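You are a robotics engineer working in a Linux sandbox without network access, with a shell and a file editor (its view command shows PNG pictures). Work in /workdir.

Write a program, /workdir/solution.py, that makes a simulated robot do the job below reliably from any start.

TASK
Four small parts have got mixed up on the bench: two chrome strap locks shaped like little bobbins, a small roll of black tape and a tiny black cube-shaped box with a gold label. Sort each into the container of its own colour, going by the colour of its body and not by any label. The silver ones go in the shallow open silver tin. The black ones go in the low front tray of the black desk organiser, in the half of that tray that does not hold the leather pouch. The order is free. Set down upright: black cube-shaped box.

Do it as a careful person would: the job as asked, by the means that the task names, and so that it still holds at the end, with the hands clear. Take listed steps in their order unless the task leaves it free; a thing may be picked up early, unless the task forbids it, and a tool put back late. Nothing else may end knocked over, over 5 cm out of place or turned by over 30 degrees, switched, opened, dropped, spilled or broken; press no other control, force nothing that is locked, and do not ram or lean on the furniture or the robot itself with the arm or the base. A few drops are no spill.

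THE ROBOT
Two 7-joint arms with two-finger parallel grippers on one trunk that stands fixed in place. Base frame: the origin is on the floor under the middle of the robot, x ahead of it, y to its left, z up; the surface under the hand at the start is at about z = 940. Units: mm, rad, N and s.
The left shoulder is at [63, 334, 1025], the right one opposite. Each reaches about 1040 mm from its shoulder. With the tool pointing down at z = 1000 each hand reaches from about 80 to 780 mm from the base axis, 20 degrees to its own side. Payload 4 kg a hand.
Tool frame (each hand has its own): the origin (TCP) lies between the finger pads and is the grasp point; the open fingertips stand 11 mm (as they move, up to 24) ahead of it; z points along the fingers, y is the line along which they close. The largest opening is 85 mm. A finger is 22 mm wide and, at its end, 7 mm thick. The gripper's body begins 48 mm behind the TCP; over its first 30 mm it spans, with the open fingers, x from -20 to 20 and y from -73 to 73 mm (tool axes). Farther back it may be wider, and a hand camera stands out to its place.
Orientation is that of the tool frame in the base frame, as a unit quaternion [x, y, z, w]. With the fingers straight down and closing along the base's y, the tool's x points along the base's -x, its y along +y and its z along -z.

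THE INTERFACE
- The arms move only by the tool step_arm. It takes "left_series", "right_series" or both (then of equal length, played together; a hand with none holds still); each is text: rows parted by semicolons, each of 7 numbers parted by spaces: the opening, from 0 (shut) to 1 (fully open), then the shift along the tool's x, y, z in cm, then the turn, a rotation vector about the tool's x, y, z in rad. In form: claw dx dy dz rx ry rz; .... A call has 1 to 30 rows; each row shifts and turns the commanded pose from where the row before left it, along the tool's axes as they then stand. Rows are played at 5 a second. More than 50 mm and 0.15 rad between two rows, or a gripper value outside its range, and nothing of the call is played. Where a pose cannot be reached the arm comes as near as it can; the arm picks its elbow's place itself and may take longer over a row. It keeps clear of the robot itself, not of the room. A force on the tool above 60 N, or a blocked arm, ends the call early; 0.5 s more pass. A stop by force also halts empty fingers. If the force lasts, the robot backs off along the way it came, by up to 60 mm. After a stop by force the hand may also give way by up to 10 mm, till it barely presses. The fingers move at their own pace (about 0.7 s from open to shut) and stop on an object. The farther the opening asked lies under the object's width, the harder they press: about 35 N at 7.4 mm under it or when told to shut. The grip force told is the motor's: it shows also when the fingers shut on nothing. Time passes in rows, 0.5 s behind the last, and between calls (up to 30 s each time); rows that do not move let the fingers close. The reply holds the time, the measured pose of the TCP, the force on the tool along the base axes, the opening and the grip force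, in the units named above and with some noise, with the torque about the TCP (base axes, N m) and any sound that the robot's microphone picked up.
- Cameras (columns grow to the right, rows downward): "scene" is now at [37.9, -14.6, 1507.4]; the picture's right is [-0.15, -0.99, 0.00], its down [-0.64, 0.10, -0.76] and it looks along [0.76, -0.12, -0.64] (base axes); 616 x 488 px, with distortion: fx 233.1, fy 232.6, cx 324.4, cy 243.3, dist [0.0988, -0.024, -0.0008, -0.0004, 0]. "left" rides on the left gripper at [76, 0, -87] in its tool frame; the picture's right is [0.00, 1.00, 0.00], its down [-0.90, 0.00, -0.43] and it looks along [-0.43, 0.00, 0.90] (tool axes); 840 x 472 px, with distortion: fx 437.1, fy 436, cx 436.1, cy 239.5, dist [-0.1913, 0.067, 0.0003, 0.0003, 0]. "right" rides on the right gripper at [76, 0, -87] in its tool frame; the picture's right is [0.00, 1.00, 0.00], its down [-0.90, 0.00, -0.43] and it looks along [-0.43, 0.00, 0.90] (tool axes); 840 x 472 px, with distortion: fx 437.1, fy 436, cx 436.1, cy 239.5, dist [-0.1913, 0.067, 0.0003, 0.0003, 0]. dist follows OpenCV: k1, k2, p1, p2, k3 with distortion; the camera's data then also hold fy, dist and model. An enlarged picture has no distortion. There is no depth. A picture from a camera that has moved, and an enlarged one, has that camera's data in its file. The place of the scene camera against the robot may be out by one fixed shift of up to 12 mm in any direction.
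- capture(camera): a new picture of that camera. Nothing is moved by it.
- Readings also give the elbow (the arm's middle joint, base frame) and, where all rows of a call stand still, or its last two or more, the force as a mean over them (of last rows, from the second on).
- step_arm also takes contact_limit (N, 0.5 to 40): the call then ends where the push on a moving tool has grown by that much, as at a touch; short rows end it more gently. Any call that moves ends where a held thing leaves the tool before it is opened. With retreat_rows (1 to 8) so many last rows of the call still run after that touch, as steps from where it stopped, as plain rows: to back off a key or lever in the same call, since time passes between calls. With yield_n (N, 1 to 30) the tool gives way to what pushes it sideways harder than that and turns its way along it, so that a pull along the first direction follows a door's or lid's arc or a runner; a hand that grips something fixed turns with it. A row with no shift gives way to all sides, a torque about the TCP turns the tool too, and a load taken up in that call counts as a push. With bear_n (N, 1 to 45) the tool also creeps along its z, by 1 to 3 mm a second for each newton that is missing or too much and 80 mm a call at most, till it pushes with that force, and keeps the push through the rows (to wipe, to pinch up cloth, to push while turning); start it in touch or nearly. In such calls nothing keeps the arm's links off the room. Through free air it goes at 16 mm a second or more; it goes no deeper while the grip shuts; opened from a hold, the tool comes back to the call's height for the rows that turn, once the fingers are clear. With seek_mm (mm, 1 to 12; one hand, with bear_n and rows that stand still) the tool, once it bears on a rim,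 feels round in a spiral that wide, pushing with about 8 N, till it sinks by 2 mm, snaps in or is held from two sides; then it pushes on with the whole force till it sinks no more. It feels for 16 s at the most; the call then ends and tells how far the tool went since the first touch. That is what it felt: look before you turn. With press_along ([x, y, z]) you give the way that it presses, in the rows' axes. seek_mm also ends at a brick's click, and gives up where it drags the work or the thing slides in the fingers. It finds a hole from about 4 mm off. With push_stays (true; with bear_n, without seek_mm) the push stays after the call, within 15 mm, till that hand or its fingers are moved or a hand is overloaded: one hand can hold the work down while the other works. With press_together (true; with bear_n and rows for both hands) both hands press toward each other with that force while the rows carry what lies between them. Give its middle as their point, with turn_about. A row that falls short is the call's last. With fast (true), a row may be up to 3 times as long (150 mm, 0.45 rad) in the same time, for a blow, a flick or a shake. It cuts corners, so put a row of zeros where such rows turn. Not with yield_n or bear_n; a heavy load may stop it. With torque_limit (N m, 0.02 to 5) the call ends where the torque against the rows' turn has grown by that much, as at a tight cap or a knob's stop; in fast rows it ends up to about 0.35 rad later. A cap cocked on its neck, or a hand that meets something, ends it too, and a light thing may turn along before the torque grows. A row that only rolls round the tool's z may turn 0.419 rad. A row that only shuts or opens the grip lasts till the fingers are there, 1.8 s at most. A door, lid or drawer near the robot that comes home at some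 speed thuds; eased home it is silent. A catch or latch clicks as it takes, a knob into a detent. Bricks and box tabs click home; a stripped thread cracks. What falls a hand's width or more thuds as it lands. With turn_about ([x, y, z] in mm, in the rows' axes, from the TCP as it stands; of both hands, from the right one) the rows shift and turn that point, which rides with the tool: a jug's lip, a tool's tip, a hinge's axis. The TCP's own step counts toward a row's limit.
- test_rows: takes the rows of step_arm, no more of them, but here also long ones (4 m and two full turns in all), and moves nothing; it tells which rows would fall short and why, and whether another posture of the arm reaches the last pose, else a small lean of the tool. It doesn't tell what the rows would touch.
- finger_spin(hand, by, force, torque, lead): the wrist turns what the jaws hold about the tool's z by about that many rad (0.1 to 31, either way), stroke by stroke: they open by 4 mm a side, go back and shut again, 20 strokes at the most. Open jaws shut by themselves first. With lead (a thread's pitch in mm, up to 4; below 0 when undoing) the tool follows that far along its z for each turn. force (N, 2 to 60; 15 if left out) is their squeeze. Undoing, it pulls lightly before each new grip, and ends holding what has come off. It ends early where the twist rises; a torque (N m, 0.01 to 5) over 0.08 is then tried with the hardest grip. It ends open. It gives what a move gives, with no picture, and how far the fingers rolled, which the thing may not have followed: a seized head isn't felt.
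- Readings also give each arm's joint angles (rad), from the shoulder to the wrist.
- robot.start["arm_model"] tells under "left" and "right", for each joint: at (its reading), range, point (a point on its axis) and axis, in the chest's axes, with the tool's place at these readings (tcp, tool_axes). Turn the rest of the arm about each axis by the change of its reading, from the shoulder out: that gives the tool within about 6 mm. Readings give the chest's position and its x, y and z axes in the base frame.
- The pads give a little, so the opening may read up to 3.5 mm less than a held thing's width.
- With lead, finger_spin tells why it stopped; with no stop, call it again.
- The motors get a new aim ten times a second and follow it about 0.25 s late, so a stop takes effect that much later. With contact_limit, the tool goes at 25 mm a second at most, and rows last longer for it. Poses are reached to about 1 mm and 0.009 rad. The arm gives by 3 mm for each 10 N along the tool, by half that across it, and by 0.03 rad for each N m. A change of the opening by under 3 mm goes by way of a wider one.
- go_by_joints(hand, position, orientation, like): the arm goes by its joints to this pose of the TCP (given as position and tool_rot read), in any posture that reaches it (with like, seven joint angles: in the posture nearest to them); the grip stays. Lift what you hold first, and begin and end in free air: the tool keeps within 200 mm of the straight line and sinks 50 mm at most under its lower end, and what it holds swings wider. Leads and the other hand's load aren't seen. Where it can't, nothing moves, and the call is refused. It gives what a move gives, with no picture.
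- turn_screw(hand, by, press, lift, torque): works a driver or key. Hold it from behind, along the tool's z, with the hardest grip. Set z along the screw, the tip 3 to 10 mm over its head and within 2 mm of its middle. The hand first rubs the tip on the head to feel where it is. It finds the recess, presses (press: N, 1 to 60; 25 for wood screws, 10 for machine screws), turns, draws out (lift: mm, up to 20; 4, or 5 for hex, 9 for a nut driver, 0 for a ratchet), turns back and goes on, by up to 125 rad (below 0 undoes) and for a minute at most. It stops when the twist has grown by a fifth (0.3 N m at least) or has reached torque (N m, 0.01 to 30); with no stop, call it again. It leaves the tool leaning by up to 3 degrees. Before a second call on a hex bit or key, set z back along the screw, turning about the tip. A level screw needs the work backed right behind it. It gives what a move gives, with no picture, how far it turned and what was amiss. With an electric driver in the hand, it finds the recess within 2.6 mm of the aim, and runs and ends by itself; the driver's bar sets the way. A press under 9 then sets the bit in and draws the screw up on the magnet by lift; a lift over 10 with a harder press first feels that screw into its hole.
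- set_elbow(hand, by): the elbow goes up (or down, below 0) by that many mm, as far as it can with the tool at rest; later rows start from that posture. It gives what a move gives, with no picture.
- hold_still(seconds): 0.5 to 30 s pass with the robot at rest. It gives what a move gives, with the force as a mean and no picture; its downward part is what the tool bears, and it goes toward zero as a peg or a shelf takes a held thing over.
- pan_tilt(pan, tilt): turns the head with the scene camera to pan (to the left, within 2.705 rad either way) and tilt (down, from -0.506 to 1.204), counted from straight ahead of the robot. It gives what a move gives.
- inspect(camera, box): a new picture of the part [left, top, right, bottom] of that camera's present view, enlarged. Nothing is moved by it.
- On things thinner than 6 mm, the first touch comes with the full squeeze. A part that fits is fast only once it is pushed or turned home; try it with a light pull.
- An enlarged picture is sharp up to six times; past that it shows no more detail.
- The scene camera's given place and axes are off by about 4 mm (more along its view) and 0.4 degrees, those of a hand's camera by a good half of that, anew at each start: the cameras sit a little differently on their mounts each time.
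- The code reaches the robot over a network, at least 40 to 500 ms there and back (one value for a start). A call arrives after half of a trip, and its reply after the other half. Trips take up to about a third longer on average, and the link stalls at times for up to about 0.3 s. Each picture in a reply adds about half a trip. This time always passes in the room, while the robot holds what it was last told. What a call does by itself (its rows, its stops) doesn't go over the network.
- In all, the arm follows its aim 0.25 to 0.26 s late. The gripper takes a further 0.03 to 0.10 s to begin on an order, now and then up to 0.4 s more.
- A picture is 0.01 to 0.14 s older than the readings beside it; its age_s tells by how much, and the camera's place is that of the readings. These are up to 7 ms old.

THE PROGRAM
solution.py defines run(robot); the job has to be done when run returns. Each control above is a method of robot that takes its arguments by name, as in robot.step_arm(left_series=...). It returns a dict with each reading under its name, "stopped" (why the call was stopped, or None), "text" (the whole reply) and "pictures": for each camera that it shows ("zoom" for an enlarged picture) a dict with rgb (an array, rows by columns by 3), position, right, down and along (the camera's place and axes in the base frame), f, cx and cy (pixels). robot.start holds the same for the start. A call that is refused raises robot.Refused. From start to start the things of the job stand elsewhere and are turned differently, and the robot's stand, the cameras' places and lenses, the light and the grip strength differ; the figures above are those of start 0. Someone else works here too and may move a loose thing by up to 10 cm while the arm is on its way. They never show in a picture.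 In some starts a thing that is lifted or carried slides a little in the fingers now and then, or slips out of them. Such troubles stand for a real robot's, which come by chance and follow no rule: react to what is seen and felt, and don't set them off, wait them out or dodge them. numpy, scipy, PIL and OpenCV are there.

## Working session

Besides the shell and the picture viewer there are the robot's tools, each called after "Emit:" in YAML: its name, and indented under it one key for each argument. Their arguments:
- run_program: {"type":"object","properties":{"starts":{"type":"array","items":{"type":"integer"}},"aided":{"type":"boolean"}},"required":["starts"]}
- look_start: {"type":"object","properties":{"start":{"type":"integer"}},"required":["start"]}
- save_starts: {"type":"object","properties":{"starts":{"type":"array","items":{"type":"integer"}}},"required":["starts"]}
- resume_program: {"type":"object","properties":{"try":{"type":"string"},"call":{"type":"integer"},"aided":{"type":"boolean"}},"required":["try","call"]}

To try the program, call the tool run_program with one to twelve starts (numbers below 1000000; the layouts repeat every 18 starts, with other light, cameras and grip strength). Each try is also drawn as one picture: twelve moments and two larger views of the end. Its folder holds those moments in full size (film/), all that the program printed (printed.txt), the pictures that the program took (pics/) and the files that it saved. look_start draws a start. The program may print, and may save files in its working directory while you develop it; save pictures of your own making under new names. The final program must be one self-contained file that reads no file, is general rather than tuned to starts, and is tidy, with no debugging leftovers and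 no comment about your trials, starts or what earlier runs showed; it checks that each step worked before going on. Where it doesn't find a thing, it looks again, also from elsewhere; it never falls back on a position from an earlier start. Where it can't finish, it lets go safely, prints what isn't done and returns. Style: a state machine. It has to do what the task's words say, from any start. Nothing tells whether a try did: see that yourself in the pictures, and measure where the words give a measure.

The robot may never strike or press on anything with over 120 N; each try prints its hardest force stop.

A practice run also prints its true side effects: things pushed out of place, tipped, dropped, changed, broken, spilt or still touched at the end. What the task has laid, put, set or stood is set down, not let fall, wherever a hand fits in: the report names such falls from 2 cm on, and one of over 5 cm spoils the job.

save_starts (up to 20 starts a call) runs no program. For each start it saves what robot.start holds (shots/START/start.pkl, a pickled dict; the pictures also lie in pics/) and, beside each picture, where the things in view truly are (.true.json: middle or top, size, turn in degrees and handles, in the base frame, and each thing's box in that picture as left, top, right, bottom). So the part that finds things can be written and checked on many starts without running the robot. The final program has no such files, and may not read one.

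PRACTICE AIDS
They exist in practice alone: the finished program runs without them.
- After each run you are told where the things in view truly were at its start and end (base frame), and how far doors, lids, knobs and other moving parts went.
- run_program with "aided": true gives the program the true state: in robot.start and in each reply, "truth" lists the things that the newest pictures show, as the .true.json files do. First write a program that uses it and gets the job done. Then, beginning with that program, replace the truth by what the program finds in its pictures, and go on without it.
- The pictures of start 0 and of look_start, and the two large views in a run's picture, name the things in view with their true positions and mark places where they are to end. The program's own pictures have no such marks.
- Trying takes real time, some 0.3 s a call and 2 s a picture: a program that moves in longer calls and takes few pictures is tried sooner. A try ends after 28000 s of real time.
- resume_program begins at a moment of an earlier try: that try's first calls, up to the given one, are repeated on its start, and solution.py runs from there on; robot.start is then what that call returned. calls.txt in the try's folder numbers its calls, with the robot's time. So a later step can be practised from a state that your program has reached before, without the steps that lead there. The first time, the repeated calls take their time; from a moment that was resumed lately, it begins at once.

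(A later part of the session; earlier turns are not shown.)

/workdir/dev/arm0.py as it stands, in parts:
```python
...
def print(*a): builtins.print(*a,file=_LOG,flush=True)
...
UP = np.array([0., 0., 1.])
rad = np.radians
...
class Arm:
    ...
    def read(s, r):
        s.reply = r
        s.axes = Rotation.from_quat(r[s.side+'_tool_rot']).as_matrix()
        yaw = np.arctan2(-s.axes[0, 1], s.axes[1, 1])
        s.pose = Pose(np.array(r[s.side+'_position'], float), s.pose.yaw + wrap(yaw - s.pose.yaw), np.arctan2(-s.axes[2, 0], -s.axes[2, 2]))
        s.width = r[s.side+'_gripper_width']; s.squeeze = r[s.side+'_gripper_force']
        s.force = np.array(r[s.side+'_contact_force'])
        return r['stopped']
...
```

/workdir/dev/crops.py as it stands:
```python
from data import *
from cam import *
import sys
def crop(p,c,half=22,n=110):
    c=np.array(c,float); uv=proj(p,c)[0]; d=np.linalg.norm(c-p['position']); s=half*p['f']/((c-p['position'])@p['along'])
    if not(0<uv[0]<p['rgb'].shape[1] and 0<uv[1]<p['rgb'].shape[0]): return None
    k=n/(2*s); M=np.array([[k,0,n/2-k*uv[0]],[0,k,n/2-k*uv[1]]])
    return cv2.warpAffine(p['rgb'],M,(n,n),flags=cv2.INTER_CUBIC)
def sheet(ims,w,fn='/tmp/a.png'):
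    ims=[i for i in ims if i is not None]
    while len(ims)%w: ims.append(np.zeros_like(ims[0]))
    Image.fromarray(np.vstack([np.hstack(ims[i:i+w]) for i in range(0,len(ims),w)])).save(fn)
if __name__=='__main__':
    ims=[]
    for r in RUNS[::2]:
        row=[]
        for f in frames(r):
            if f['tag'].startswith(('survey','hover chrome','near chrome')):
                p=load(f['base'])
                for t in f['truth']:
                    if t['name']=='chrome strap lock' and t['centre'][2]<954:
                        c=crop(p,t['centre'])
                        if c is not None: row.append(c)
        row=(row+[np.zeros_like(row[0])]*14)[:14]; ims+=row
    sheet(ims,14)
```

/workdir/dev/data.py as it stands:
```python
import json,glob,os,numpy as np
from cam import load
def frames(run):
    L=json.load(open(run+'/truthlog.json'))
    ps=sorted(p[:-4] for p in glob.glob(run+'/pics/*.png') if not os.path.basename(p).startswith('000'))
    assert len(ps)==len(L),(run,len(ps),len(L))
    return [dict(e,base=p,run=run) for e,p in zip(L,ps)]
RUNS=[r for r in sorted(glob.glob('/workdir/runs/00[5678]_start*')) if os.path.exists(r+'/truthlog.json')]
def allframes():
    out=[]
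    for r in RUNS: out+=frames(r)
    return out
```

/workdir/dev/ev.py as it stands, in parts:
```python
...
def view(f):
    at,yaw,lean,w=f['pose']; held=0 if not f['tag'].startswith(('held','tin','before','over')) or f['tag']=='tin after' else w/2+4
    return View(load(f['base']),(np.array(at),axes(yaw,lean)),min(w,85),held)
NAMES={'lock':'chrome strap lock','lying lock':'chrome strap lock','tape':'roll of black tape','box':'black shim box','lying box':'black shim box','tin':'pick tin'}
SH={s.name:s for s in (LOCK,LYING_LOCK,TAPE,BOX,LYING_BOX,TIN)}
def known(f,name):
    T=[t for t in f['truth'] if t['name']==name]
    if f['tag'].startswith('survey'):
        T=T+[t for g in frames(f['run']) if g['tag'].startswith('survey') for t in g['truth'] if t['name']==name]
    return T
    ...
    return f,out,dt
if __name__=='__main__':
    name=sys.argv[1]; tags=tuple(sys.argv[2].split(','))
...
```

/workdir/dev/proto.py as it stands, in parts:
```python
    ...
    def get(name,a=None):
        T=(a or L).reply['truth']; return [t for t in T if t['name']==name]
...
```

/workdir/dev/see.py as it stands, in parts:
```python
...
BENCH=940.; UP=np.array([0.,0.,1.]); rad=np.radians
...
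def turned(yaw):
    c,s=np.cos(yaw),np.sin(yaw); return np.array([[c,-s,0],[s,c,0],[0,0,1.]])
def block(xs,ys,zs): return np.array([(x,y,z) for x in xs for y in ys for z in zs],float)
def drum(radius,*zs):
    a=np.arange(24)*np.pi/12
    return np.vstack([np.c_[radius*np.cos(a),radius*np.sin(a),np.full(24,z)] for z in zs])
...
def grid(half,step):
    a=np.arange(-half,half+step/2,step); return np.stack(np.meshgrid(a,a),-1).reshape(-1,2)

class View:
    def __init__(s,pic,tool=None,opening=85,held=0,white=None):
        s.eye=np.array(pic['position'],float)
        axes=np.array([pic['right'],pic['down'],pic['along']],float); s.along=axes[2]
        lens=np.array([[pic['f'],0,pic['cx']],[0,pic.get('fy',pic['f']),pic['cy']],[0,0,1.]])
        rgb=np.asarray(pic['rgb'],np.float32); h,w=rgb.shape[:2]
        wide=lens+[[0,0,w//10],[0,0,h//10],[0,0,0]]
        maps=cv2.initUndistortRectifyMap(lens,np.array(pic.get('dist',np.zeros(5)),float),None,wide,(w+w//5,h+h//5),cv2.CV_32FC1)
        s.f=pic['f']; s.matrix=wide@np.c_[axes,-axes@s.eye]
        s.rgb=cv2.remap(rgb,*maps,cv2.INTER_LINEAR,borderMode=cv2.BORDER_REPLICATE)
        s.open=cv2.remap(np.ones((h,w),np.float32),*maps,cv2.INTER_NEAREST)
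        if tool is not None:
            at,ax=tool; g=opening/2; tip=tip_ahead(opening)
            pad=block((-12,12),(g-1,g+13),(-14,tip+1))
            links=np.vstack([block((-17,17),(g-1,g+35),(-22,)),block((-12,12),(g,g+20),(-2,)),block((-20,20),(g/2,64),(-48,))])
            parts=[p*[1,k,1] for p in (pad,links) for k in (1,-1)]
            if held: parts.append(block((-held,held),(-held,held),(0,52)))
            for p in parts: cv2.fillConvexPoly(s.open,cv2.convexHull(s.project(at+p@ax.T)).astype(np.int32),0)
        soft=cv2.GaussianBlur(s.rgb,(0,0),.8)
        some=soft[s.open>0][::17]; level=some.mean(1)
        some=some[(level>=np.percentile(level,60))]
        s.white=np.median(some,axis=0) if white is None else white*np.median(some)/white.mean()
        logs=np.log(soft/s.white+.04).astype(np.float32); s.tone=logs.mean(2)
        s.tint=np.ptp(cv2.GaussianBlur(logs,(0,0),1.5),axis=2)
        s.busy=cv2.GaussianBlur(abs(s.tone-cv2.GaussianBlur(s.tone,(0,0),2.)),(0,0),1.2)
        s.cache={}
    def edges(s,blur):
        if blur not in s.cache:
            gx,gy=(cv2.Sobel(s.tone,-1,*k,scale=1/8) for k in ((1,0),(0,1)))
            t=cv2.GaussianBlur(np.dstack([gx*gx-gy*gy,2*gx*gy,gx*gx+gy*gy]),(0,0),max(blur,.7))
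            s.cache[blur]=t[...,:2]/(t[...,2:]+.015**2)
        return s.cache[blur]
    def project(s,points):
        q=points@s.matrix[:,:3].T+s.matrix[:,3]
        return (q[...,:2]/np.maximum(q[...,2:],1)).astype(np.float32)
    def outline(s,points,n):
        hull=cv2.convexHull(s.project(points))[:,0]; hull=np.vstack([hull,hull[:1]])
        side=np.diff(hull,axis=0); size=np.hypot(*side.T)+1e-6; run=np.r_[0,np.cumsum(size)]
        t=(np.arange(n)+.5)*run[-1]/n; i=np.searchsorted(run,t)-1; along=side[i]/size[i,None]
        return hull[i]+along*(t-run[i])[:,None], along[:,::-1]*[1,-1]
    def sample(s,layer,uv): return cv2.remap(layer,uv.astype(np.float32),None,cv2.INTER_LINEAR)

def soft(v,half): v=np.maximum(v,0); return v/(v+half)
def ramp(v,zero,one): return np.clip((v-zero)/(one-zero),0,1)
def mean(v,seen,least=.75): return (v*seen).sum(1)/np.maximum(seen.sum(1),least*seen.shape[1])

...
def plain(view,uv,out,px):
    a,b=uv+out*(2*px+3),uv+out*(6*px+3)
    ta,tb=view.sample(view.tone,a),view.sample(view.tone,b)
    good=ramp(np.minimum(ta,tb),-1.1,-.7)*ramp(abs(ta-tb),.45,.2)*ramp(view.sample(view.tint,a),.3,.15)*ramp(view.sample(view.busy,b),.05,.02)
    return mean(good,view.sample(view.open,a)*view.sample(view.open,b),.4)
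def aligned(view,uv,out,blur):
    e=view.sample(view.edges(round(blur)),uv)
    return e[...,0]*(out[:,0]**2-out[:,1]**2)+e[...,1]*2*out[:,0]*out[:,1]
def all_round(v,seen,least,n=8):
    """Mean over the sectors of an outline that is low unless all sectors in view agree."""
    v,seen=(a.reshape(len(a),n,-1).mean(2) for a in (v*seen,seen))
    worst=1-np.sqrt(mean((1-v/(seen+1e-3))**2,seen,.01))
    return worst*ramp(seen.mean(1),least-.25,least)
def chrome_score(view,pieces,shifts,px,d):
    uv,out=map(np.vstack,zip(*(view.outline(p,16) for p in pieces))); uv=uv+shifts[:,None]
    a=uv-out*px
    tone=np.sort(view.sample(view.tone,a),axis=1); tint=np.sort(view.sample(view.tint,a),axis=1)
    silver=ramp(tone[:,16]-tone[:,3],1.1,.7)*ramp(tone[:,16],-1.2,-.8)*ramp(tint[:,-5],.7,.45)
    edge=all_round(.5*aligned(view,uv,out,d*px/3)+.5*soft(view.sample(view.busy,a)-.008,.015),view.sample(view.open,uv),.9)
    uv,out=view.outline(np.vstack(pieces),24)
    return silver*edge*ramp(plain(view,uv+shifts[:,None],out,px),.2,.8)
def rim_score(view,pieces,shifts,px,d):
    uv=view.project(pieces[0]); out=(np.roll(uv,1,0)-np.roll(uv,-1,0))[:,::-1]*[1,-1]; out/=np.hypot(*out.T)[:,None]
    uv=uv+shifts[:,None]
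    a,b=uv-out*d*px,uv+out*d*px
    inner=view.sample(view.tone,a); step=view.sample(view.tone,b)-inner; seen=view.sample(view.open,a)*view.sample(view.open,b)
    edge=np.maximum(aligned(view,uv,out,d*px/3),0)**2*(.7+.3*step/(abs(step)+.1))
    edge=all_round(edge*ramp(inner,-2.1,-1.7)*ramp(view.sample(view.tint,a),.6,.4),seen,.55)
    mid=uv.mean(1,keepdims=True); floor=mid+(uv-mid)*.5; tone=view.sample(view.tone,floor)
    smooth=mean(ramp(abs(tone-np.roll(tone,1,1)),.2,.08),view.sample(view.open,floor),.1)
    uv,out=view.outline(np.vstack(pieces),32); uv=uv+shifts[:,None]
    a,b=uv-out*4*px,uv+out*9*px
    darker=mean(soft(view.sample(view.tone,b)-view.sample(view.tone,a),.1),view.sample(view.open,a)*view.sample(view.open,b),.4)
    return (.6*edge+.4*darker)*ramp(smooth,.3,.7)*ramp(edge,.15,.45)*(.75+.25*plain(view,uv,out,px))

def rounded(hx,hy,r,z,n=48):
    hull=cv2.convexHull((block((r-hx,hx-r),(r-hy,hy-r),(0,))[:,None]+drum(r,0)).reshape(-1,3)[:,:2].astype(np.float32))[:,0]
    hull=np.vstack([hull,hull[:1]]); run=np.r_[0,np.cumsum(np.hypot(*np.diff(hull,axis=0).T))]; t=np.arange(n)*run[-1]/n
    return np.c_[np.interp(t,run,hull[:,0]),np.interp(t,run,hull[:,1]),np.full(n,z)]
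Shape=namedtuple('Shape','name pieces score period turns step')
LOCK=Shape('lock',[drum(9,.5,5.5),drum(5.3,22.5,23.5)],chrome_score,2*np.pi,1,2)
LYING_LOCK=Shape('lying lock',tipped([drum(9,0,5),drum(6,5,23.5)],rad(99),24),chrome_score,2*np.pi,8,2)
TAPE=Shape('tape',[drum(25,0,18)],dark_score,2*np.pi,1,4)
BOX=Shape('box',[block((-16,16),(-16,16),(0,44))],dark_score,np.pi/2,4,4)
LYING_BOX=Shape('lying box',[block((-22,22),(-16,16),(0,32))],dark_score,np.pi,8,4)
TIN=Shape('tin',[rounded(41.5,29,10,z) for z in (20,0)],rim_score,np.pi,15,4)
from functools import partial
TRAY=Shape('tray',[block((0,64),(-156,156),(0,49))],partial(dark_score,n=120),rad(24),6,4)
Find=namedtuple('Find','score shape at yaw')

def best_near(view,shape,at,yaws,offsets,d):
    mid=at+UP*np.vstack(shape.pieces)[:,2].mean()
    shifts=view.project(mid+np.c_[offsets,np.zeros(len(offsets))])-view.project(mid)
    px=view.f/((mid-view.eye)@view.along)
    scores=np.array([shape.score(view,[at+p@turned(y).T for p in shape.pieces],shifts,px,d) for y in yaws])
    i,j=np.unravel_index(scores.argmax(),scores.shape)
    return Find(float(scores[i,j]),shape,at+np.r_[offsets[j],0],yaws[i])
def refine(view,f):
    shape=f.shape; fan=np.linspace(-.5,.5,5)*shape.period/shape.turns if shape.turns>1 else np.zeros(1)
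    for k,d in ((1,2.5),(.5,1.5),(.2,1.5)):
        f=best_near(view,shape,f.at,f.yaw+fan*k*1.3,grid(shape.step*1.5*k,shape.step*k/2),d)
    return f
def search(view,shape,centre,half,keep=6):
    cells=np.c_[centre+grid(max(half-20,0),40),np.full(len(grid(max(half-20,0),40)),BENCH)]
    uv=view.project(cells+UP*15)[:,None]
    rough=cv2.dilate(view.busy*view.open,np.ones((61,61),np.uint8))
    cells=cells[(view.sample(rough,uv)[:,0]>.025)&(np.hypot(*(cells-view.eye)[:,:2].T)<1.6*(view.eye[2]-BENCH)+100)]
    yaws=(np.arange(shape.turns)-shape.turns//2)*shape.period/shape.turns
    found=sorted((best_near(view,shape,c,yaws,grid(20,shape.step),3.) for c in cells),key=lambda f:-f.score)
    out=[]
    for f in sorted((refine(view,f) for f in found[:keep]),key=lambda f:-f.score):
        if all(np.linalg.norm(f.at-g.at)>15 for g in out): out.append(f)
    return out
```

```bash
cd /workdir/dev && cat > tinev.py <<'EOF'
from ev import *
from PIL import Image
np.set_printoptions(suppress=True,precision=1)
def job2(f):
    T=known(f,'pick tin')
    if not T: return None
    t=T[0]; v=view(f); at=np.array(t['centre'])-[0,0,10]
    seen=v.sample(v.open,v.project(at+TIN.pieces[0]@turned(rad(t['yaw'])).T)[None]).mean()
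    ob=np.hypot(*(at-v.eye)[:2])/(v.eye[2]-BENCH)
    if seen<.5 or ob>2: return None
    F=search(v,TIN,at[:2]+[7,-9],60)
    if not F: return None
    g=F[0]; e=np.linalg.norm(g.at-at)
    im=np.clip(255*(v.rgb/255)**.7,0,255).astype(np.uint8); c=v.project(at+UP*15); k=220/(130*v.f/((at-v.eye)@v.along))
    im=cv2.warpAffine(im,np.array([[k,0,110-k*c[0]],[0,k,110-k*c[1]]]),(220,220),flags=cv2.INTER_CUBIC)
    for q,y,col in ((g.at,g.yaw,(255,0,0)),(at,rad(t['yaw']),(0,255,0))):
        for p in (v.project(q+TIN.pieces[0]@turned(y).T)-c)*k+110: cv2.circle(im,tuple(p.round().astype(int).tolist()),1,col,-1)
    cv2.putText(im,f"{f['tag']} {g.score:.2f} {e:.0f} {seen:.1f}",(2,12),0,.45,(255,255,0))
    return e,g.score,f['tag'],im,g.at-at,seen,f['run']
if __name__=='__main__':
    R=[r for r in Pool(2).map(job2,[f for f in allframes() if f['tag'].startswith(('survey','tin'))]) if r]
    R.sort(key=lambda r:-r[0])
    for lo,hi in ((.5,.8),(.8,1.1)):
        S=[r for r in R if lo<=r[5]<hi]; E=np.array([r[0] for r in S]); print(len(S),'>7:',(E>7).sum(),'>12',(E>12).sum(),'median',np.median(E).round(1),'bias',np.median([r[4] for r in S],0),'scores',[round(s,2) for s in sorted(r[1] for r in S if r[0]<7)[:5]],np.median([r[1] for r in S]).round(2))
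    from crops import sheet
    sheet([r[3] for r in R[:21]],7)
EOF
python3 tinev.py
```

```text
57 >7: 16 >12 3 median 4.6 bias [-3.6 -1.8  0. ] scores [0.36, 0.41, 0.47, 0.53, 0.53] 0.62
87 >7: 2 >12 0 median 3.5 bias [-2.  -2.4  0. ] scores [0.55, 0.58, 0.58, 0.59, 0.6] 0.7
```

View /tmp/a.png

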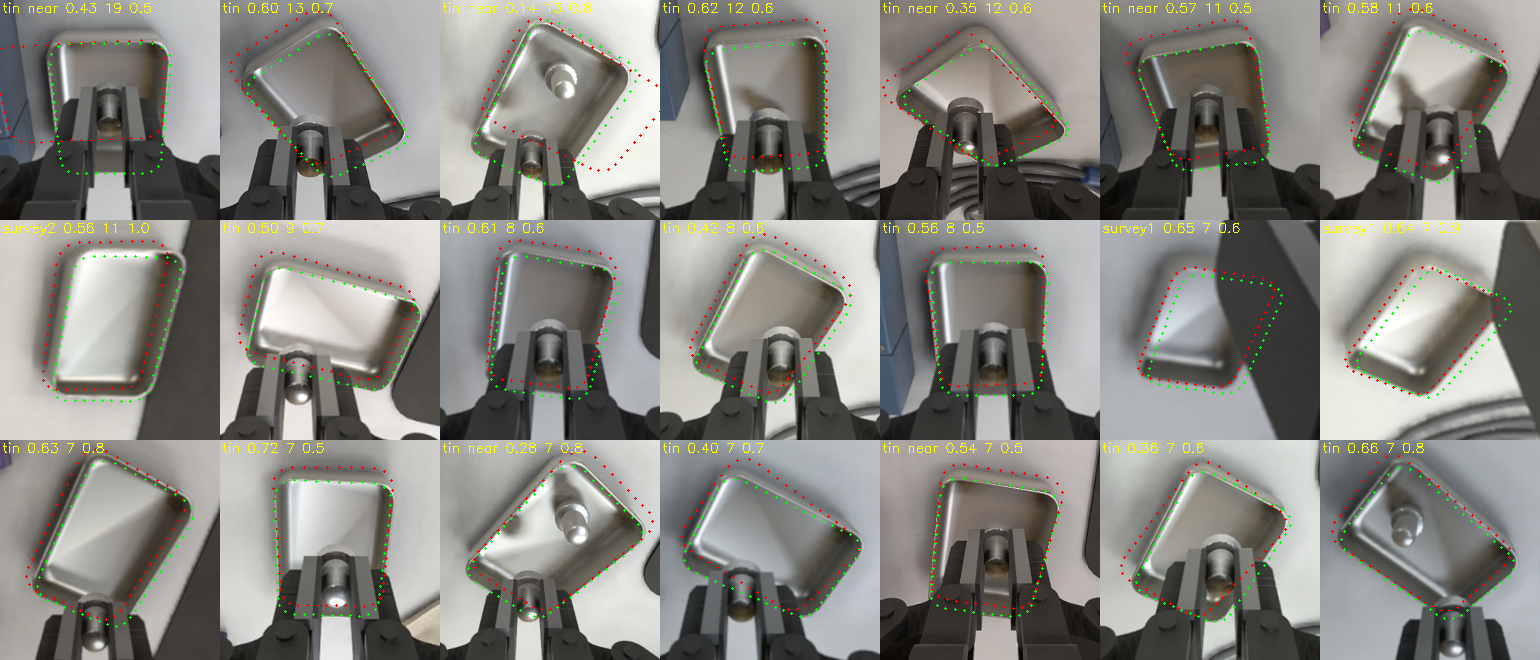

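```bash
cd /workdir/dev && python3 - <<'EOF'
s=open('see.py').read()
s=s.replace("s.cache[blur]=t[...,:2]/(t[...,2:]+.015**2)","s.cache[blur]=t")
s=s.replace("""def aligned(view,uv,out,blur):
    e=view.sample(view.edges(round(blur)),uv)
    return e[...,0]*(out[:,0]**2-out[:,1]**2)+e[...,1]*2*out[:,0]*out[:,1]""","""def aligned(view,uv,out,blur,faint=.015):
    e=view.sample(view.edges(round(blur)),uv)
    return (e[...,0]*(out[:,0]**2-out[:,1]**2)+e[...,1]*2*out[:,0]*out[:,1])/(e[...,2]+faint**2)""")
a=s.index("def rim_score"); b=s.index("def rounded")
s=s[:a]+'''import os
FA,POL,WD=map(float,os.environ.get('PP','.04 .3 .3').split())
def rim_score(view,pieces,shifts,px,d):
    uv=view.project(pieces[0]); out=(np.roll(uv,1,0)-np.roll(uv,-1,0))[:,::-1]*[1,-1]; out/=np.hypot(*out.T)[:,None]
    far=((uv-view.project(pieces[1]))*out).sum(1)>0
    uv=uv+shifts[:,None]
    a,b=uv-out*d*px,uv+out*d*px
    inner=view.sample(view.tone,a); step=view.sample(view.tone,b)-inner; seen=view.sample(view.open,a)*view.sample(view.open,b)
    edge=np.maximum(aligned(view,uv,out,d*px/3,FA),0)*np.where(far,1-POL+POL*step/(abs(step)+.1),1-POL/2)
    edge=all_round(edge*ramp(inner,-2.1,-1.7)*ramp(view.sample(view.tint,a),.6,.4),seen,.55)
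    mid=uv.mean(1,keepdims=True); floor=mid+(uv-mid)*.5; tone=view.sample(view.tone,floor)
    smooth=mean(ramp(abs(tone-np.roll(tone,1,1)),.2,.08),view.sample(view.open,floor),.1)
    uv,out=view.outline(np.vstack(pieces),32); uv=uv+shifts[:,None]
    return edge*ramp(smooth,.3,.7)*(1-WD+WD*plain(view,uv,out,px))

'''+s[b:]
open('see.py','w').write(s)
EOF
for p in ".04 .3 .3" ".03 .4 .3" ".06 .4 .3" ".04 .45 .0"; do echo $p; PP="$p" python3 tinev.py; done
```

```text
.04 .3 .3
57 >7: 14 >12 9 median 3.4 bias [-2.4 -0.4  0. ] scores [0.4, 0.4, 0.46, 0.49, 0.49] 0.6
87 >7: 0 >12 0 median 2.7 bias [-2.  -1.4  0. ] scores [0.53, 0.55, 0.58, 0.59, 0.6] 0.75
.03 .4 .3
57 >7: 11 >12 5 median 3.6 bias [-2.8 -1.   0. ] scores [0.38, 0.42, 0.43, 0.44, 0.45] 0.63
87 >7: 0 >12 0 median 2.9 bias [-2.  -1.6  0. ] scores [0.5, 0.52, 0.56, 0.56, 0.56] 0.75
.06 .4 .3
57 >7: 18 >12 14 median 3.4 bias [-2.4 -0.4  0. ] scores [0.27, 0.43, 0.43, 0.44, 0.46] 0.51
87 >7: 0 >12 0 median 2.8 bias [-1.6 -1.   0. ] scores [0.44, 0.46, 0.48, 0.5, 0.5] 0.67
.04 .45 .0
57 >7: 15 >12 9 median 3.4 bias [-2.8 -0.4  0. ] scores [0.37, 0.39, 0.4, 0.49, 0.51] 0.6
87 >7: 0 >12 0 median 2.8 bias [-2.  -1.4  0. ] scores [0.53, 0.53, 0.58, 0.58, 0.58] 0.74
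```

```bash
cd /workdir/dev && python3 - <<'EOF'
s=open('see.py').read()
s=s.replace("'.04 .3 .3'","'.04 .4 .3'").replace("for z in (20,0)]","for z in (19,0)]")
a=s.index("        some=soft[s.open>0]"); b=s.index("        logs=")
s=s[:a]+"""        some=soft[s.open>0][::17]; some=some[np.ptp(some,axis=1)<=.27*some.mean(1)]; level=some.mean(1)
        s.white=np.median(some[level>=.55*np.percentile(level,95)],axis=0)
"""+s[b:]
s=s.replace("        s.tint=","        s.warmth=logs[...,0]-logs[...,2]\n        s.tint=")
s=s.replace("def chrome_score(view,pieces,shifts,px,d):","def chrome_score(view,pieces,shifts,px,d,alone=True):")
s=s.replace("    uv,out=view.outline(np.vstack(pieces),24)\n    return silver*edge*","    if not alone: return edge\n    uv,out=view.outline(np.vstack(pieces),24)\n    return silver*edge*")
s=s.replace("def rounded(","""def loop(view,points):
    uv=view.project(points); out=(np.roll(uv,1,0)-np.roll(uv,-1,0))[:,::-1]*[1,-1]
    return uv,out/np.hypot(*out.T)[:,None]
def face_score(view,pieces,shifts,px,d):
    uv,out=map(np.vstack,zip(*(loop(view,p) for p in pieces))); uv=uv+shifts[:,None]
    return all_round(aligned(view,uv,out,d*px/3,.02),view.sample(view.open,uv),.8)
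def label_score(view,pieces,shifts,px,d):
    uv,out=loop(view,pieces[0]); uv=uv+shifts[:,None]; a,b=uv-out*d*px,uv+out*d*px
    return all_round(soft(view.sample(view.tone,a)-view.sample(view.tone,b),.3)*ramp(view.sample(view.warmth,a),0,.12),view.sample(view.open,a),.9)
def rounded(""")
s=s.replace("Find=namedtuple","""TIN_LOCK=LOCK._replace(name='tin lock',score=partial(chrome_score,alone=False))
TAPE_FACE=Shape('tape face',[drum(25,18),drum(11,18)],face_score,2*np.pi,1,3)
LABEL=Shape('label',[rounded(13,9,1,44,24)],label_score,np.pi,8,3)
Find=namedtuple""")
s=s.replace("np.full(len(grid(max(half-20,0),40)),BENCH)]","np.full(len(grid(max(half-20,0),40)),z)]").replace("half,keep=6)","half,keep=6,z=BENCH)")
open('see.py','w').write(s)
EOF
cat > chk.py <<'EOF'
from ev import *
np.set_printoptions(suppress=True,precision=2,linewidth=200)
F=[f for f in allframes() if f['pose'] and not (f['run'][-10:] in ('006_start3','006_start4','006_start7') and 'left' in f['base'] and 'org' not in f['tag'])]
def tray(f): return np.array([t for g in frames(f['run']) for t in g['truth'] if 'tray' in t['name']][0]['top'])+[-34.4,83,-4]
tr,fa=[],[]
for f in F:
    if f['tag'] in('tin after','survey2','survey3'):
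        T=[t for t in f['truth'] if t['name']=='pick tin']
        if not T: continue
        t=T[0]; v=view(f); c=np.array(t['centre'])
        L=[np.array(x['centre']) for x in f['truth'] if 'strap lock' in x['name']]
        R=turned(rad(t['yaw']))
        for g in [refine(v,best_near(v,TIN_LOCK,c+R@[a,b,-6],[0.],grid(8,2),3.)) for a in (-24,-8,8,24) for b in (-10,10)]:
            q=(g.at-c)@R
            if abs(q[0])>34 or abs(q[1])>22: continue
            e=min([np.linalg.norm((g.at-l)[:2]) for l in L]+[99])
            if e<5: tr.append((f['base'],tuple((g.at/20).round()),g.score))
            elif e>16: fa.append((round(g.score,2),f['tag']))
best={}
for b,k,s in tr: best[b,k]=max(best.get((b,k),0),s)
print('tin locks',len(best),np.sort(list(best.values()))[:10],np.median(list(best.values())),sorted(set(fa))[::-1][:8])
for sh,name in ((TAPE_FACE,'roll of black tape'),(LABEL,'black shim box')):
    tr,fa=[],[]
    for f in F:
        if f['tag'] in ('tray after','tray final','org_near'):
            v=view(f); G=search(v,sh,(tray(f)+[33,-80,0])[:2],80,z=948.)
            L=[np.array(x['centre']) for x in f['truth'] if x['name']==name]
            for g in G:
                e=min([np.linalg.norm((g.at-l)[:2]) for l in L]+[99])
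                if e<10: tr.append((round(g.score,2),f['tag'][5:],round(e)))
                else: fa.append((round(g.score,2),f['tag'],f['run'][-7:],round(e)))
    print(sh.name,len(tr),sorted(tr)[:8],np.median([t[0] for t in tr]),'\n   false',sorted(fa)[::-1][:6])
P=[]
for f in F:
    if f['tag']=='org_near':
        v=view(f); o=[]
        for k in (1,-1):
            uv=v.project(tray(f)+block(np.arange(15,56,2),k*np.arange(60,140,2),(65,)))[None]
            o+=[np.percentile(v.sample(v.tone,uv),97),v.sample(v.busy,uv).mean()*10,v.sample(v.open,uv).mean()]
        P.append(o)
print(np.min(P,0),np.max(P,0))
o=[]
for f in F:
    if f['tag'].startswith(('survey','hover black','near black','dropped black','hover dropped black')):
        v=view(f)
        for t in f['truth']:
            if t['name']=='black shim box' and t['tilt']<5:
                g=refine(v,Find(0,BOX,np.r_[t['centre'][:2],940],rad(t['yaw'])))
                if g.score<.6: continue
                uv=v.project(g.at+block((-6,-3,0,3,6),(-6,-3,0,3,6),(44,)))[None]; u2=v.project(g.at+block((-16,),(-6,-3,0,3,6),(10,20,30)))[None]
                o.append([np.median(v.sample(v.tone,uv)),np.median(v.sample(v.warmth,uv)),np.median(v.sample(v.tone,u2)),np.median(v.sample(v.warmth,u2))])
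print('label',len(o),np.percentile(o,[0,5,50,95,100],axis=0).T)
EOF
python3 chk.py
```

```text
tin locks 63 [0.32 0.47 0.55 0.56 0.57 0.57 0.59 0.61 0.62 0.62] 0.6594508785706252 [(0.55, 'tin after'), (0.53, 'survey3'), (0.51, 'tin after'), (0.5, 'survey3'), (0.5, 'survey2'), (0.49, 'tin after'), (0.49, 'survey3'), (0.49, 'survey2')]
tape face 44 [(0.64, 'after', 2), (0.65, 'after', 1), (0.66, 'after', 3), (0.66, 'after', 5), (0.66, 'final', 3), (0.66, 'final', 3), (0.67, 'after', 2), (0.67, 'final', 1)] 0.73 
   false [(0.39, 'tray final', '_start9', 64), (0.38, 'tray after', 'start16', 51), (0.38, 'tray after', '_start9', 53), (0.37, 'tray final', 'start14', 58), (0.36, 'tray final', 'start15', 67), (0.36, 'tray final', '_start1', 62)]
label 29 [(0.74, 'after', 2), (0.75, 'after', 2), (0.75, 'after', 2), (0.75, 'after', 3), (0.75, 'after', 3), (0.75, 'final', 2), (0.75, 'final', 3), (0.75, 'final', 4)] 0.76 
   false [(0.44, 'org_near', 'start21', 99), (0.44, 'org_near', 'start15', 99), (0.43, 'org_near', '_start8', 99), (0.41, 'org_near', 'start17', 99), (0.4, 'org_near', 'start14', 99), (0.4, 'org_near', '_start2', 99)]
[-0.32  0.39  1.   -2.44  0.11  1.  ] [-0.13  0.59  1.   -2.15  0.22  1.  ]
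label 78 [[-0.72 -0.66 -0.49 -0.42 -0.4 ]
 [ 0.21  0.21  0.23  0.26  0.28]
 [-2.01 -1.94 -1.78 -1.17 -0.64]
 [-0.04 -0.02  0.02  0.08  0.11]]
```

```bash
cd /workdir/dev && cat > chk2.py <<'EOF'
from ev import *
np.set_printoptions(suppress=True,precision=2,linewidth=200)
F=[f for f in allframes() if f['tag'] in('tin after','survey3')]
def v1(view,pieces,shifts,px,d):
    uv,out=map(np.vstack,zip(*(view.outline(p,16) for p in pieces))); uv=uv+shifts[:,None]
    return all_round(aligned(view,uv,out,d*px/3,.03),view.sample(view.open,uv),.9)
def v2(view,pieces,shifts,px,d):
    return np.sqrt(np.maximum(v1(view,pieces,shifts,px,d),0)*np.maximum(face_score(view,[pieces[1][:24]],shifts,px,d),0))
V=[TIN_LOCK,LOCK._replace(score=v1),LOCK._replace(score=v2),Shape('d',[drum(5.5,23)],face_score,7,1,2),Shape('d',[drum(5.7,22.5),drum(8.7,5.5)],face_score,7,1,2)]
tr=[{} for _ in V]; fa=[[] for _ in V]
for f in F:
    T=[t for t in f['truth'] if t['name']=='pick tin']
    if not T: continue
    t=T[0]; v=view(f); c=np.array(t['centre'])
    L=[np.array(x['centre']) for x in f['truth'] if 'strap lock' in x['name']]
    R=turned(rad(t['yaw']))
    for i,sh in enumerate(V):
      for g in [refine(v,best_near(v,sh,c+R@[a,b,-6],[0.],grid(8,2),3.)) for a in (-24,-8,8,24) for b in (-10,10)]:
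        q=(g.at-c)@R
        if abs(q[0])>33 or abs(q[1])>20: continue
        e,j=min([(np.linalg.norm((g.at-l)[:2]),j) for j,l in enumerate(L)]+[(99,0)])
        if e<6: tr[i][f['base'],j]=max(g.score,tr[i].get((f['base'],j),0))
        elif e>18: fa[i].append((round(g.score,2),f['tag'][:3]))
for a,b in zip(tr,fa): print(len(a),np.sort(list(a.values()))[:8],np.median(list(a.values())).round(2),sorted(set(b))[::-1][:6])
for f in allframes():
    if 'drop' in f['tag'] or 'slip' in f['tag']:
        for t in f['truth']:
            if f['pose'] and t.get('tilt',0)>50 and t['name'] in('black shim box','chrome strap lock'):
                v=view(f); o=f['base'][14:]+' '+t['name'][:7]
                for sh in ((LOCK,LYING_LOCK) if 'lock' in t['name'] else (BOX,LYING_BOX,TAPE)):
                    G=search(v,sh,np.array(t['centre'][:2]),40)
                    if G: o+=f" | {sh.name} {G[0].score:.2f} {(G[0].at-t['centre'])[:2]} {np.degrees(G[0].yaw):.0f}"
                print(o,t['yaw'])
o=[]
for f in allframes():
    if f['tag'] in('hover chrome strap lock','hover black shim box') and '007' in f['run']:
        v=view(f); t=min([t for t in f['truth'] if f['tag'].endswith(t['name'])],key=lambda t:np.linalg.norm(np.subtract(t['centre'],f['pose'][0])))
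        o.append([t['name'][:5]]+[round(search(v,sh,np.array(t['centre'][:2]),20)[0].score,2) for sh in ((LOCK,LYING_LOCK) if 'lock' in t['name'] else (BOX,LYING_BOX))])
print(*[f'{a} {b} {c};' for a,b,c in sorted(o)])
EOF
python3 chk2.py
```

```text
58 [0.55 0.56 0.57 0.57 0.59 0.61 0.62 0.62] 0.66 [(0.53, 'sur'), (0.49, 'tin'), (0.49, 'sur'), (0.48, 'tin'), (0.48, 'sur'), (0.47, 'sur')]
58 [0.41 0.42 0.43 0.43 0.44 0.45 0.45 0.46] 0.51 [(0.37, 'tin'), (0.34, 'sur'), (0.33, 'tin'), (0.33, 'sur'), (0.32, 'tin'), (0.31, 'tin')]
56 [0.42 0.42 0.43 0.47 0.47 0.49 0.49 0.51] 0.57 [(0.34, 'tin'), (0.34, 'sur'), (0.32, 'tin'), (0.31, 'tin'), (0.31, 'sur'), (0.3, 'tin')]
53 [0.38 0.46 0.46 0.47 0.51 0.58 0.59 0.6 ] 0.67 [(0.4, 'sur'), (0.39, 'tin'), (0.38, 'tin'), (0.38, 'sur'), (0.37, 'sur'), (0.36, 'tin')]
58 [0.38 0.41 0.41 0.45 0.45 0.47 0.48 0.48] 0.53 [(0.36, 'sur'), (0.33, 'tin'), (0.32, 'tin'), (0.31, 'tin'), (0.31, 'sur'), (0.3, 'tin')]
007_start12/pics/052_right chrome  -133.0
007_start12/pics/055_right chrome  -133.0
008_start0/pics/015_right black s | box 0.41 [-6.4  2. ] -28 | lying box 0.76 [-4.2  3.8] -51 | tape 0.38 [0.4 5. ] 0 39.0
008_start0/pics/018_right black s | box 0.57 [-7.  9.] -52 | lying box 0.75 [-3.2  4.6] -51 | tape 0.40 [8.8 2.2] 0 39.0
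008_start0/pics/027_right black s | box 0.51 [-13.6   2.6] -50 | lying box 0.69 [-5.4  4. ] -51 | tape 0.44 [3.4 5.4] 0 39.0
008_start0/pics/029_right black s | box 0.38 [-27.   6.] -50 | lying box 0.65 [-6.   4.4] -52 | tape 0.51 [9. 0.] 0 39.0
008_start0/pics/038_right black s | box 0.55 [-8.6  7.6] -52 | lying box 0.72 [-5.   4.4] -50 | tape 0.39 [2.4 4. ] 0 39.0
008_start0/pics/040_right black s | box 0.43 [-7.  8.] -51 | lying box 0.68 [-6.4  5. ] -50 | tape 0.51 [-0.4  5. ] 0 39.0
008_start0/pics/049_right black s | box 0.49 [-6.2  7.4] -50 | lying box 0.73 [-4.4  4.4] -51 | tape 0.35 [3.2 6.4] 0 39.0
008_start0/pics/052_right black s | box 0.49 [-6.2  8. ] -50 | lying box 0.73 [-4.6  4.4] -50 | tape 0.44 [10.4 -0.8] 0 39.0
008_start0/pics/061_right black s | box 0.63 [-7.8  8. ] -52 | lying box 0.74 [-3.6  3.6] -50 | tape 0.41 [13.6 -4. ] 0 39.0
008_start0/pics/063_right black s | box 0.59 [-7.   7.6] -55 | lying box 0.66 [-4.2  4.8] -51 | tape 0.43 [-1.2  4.4] 0 39.0
008_start0/pics/072_right chrome  | lock 0.58 [ 5.1 45.1] 0 | lying lock 0.62 [-1.7  1.4] -27 -108.0
008_start0/pics/072_right black s | box 0.67 [-7.4  7.2] -50 | lying box 0.77 [-4.   4.4] -51 | tape 0.32 [5.6 6. ] 0 39.0
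008_start0/pics/074_right chrome  | lock 0.43 [-3.   0.3] 0 | lying lock 0.46 [-2.4  2.6] -27 -108.0
008_start0/pics/074_right black s | box 0.50 [-7.6 10.4] -55 | lying box 0.80 [-2.8  5.6] -51 | tape 0.36 [16. -9.] 0 39.0
008_start13/pics/106_right chrome  | lock 0.50 [1.6 1.7] 0 | lying lock 0.54 [-0.1  0.5] -132 -25.0
008_start13/pics/108_right chrome  | lock 0.43 [0.7 3.7] 0 | lying lock 0.66 [-0.8  0.3] -132 -25.0
008_start3/pics/027_right black s | box 0.55 [-4. -4.] 20 | lying box 0.52 [-0.8 -2.6] 20 | tape 0.36 [ 7.4 -8. ] 0 56.0
008_start3/pics/029_right black s | box 0.41 [-3.4 -3.6] 22 | lying box 0.51 [-1. -2.] 19 | tape 0.33 [ 3. -1.] 0 56.0
008_start3/pics/038_right black s | box 0.59 [-5. -5.] 24 | lying box 0.52 [-4.8 -3.4] 22 | tape 0.50 [ 6.4 -7. ] 0 56.0
008_start3/pics/040_right black s | box 0.52 [-4.4 -3.6] 18 | lying box 0.54 [ 1.8 -1.6] 17 | tape 0.48 [ 5.  -3.6] 0 56.0
008_start3/pics/049_right black s 56.0
008_start3/pics/051_right black s | box 0.45 [-4. -4.] 18 | lying box 0.51 [ 0.2 -1.2] 13 | tape 0.52 [ 5.6 -7.6] 0 56.0
008_start3/pics/060_right black s | box 0.45 [-12.8  12.4] 20 | lying box 0.56 [-1.  1.] 20 | tape 0.59 [ 1.8 -4.4] 0 56.0
008_start3/pics/062_right black s | box 0.42 [-25.8  20.4] 15 | lying box 0.51 [-5.6  3. ] 38 | tape 0.50 [ 5.  -4.4] 0 56.0
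008_start3/pics/071_right black s | box 0.41 [-1.6  4. ] -45 | lying box 0.63 [-1.   1.2] 21 | tape 0.46 [ 2.4 -3. ] 0 56.0
008_start3/pics/073_right black s | box 0.43 [-3.   0.2] 26 | lying box 0.64 [0.4 4. ] 20 | tape 0.59 [-0.8 -7.2] 0 56.0
008_start3/pics/082_right black s | box 0.47 [-7.6 12. ] 10 | lying box 0.56 [-1.6  0.6] 22 | tape 0.46 [ 0.6 -5. ] 0 56.0
008_start3/pics/084_right black s | box 0.49 [-3.6  5.2] -1 | lying box 0.67 [ 0. -2.] 19 | tape 0.54 [ 3. -8.] 0 56.0
black 0.77 0.77; black 0.77 0.77; black 0.79 0.78; black 0.81 0.67; black 0.83 0.79; black 0.83 0.8; black 0.83 0.82; black 0.84 0.72; black 0.84 0.79; chrom 0.61 0.62; chrom 0.62 0.46; chrom 0.62 0.64; chrom 0.63 0.56; chrom 0.64 0.47; chrom 0.64 0.57; chrom 0.65 0.51; chrom 0.65 0.54; chrom 0.66 0.48; chrom 0.66 0.48; chrom 0.66 0.5; chrom 0.66 0.55; chrom 0.67 0.45; chrom 0.67 0.49; chrom 0.67 0.51; chrom 0.67 0.51; chrom 0.69 0.61; chrom 0.69 0.62; chrom 0.7 0.61; chrom 0.71 0.54; chrom 0.71 0.64; chrom 0.72 0.67; chrom 0.73 0.53;
```

```bash
cd /workdir/dev && python3 - <<'EOF'
from ev import *
from crops import sheet
ims=[]
for f in frames('/workdir/runs/008_start3'):
    if f['base'][-9:-6] in('027','029','051','062','084'):
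        v=view(f); t=[t for t in f['truth'] if t['name']=='black shim box'][0]
        g=search(v,LYING_BOX,np.array(t['centre'][:2]),40)[0]
        im=np.clip(255*(v.rgb/255)**.5,0,255).astype(np.uint8); c=v.project(g.at+UP*15); k=300/(90*v.f/((g.at-v.eye)@v.along))
        im=cv2.warpAffine(im,np.array([[k,0,150-k*c[0]],[0,k,150-k*c[1]]]),(300,300),flags=cv2.INTER_CUBIC)
        uv,out=v.outline(g.at+LYING_BOX.pieces[0]@turned(g.yaw).T,48)
        for p in (uv-c)*k+150: cv2.circle(im,tuple(p.round().astype(int).tolist()),1,(255,0,0),-1)
        a=(uv-out*3)[None]; print(v.white,np.percentile(v.sample(v.tone,a),[10,50,90]).round(2),np.percentile(v.sample(v.tint,a),[10,50,90]).round(2))
        ims.append(im)
sheet(ims,5)
EOF
```

```text
[151.04189 152.02675 150.72247] [-1.66 -1.16 -0.77] [0.02 0.04 0.05]
[125.76565 127.20887 127.5652 ] [-1.76 -0.82 -0.46] [0.01 0.02 0.04]
[134.89244 136.72096 137.99416] [-1.88 -1.36 -0.57] [0.01 0.02 0.04]
[145.06708 146.54605 147.47699] [-1.89 -1.14 -0.02] [0.01 0.02 0.07]
[136.64468 137.33034 137.50876] [-2.29 -1.33  0.01] [0.   0.02 0.06]
```

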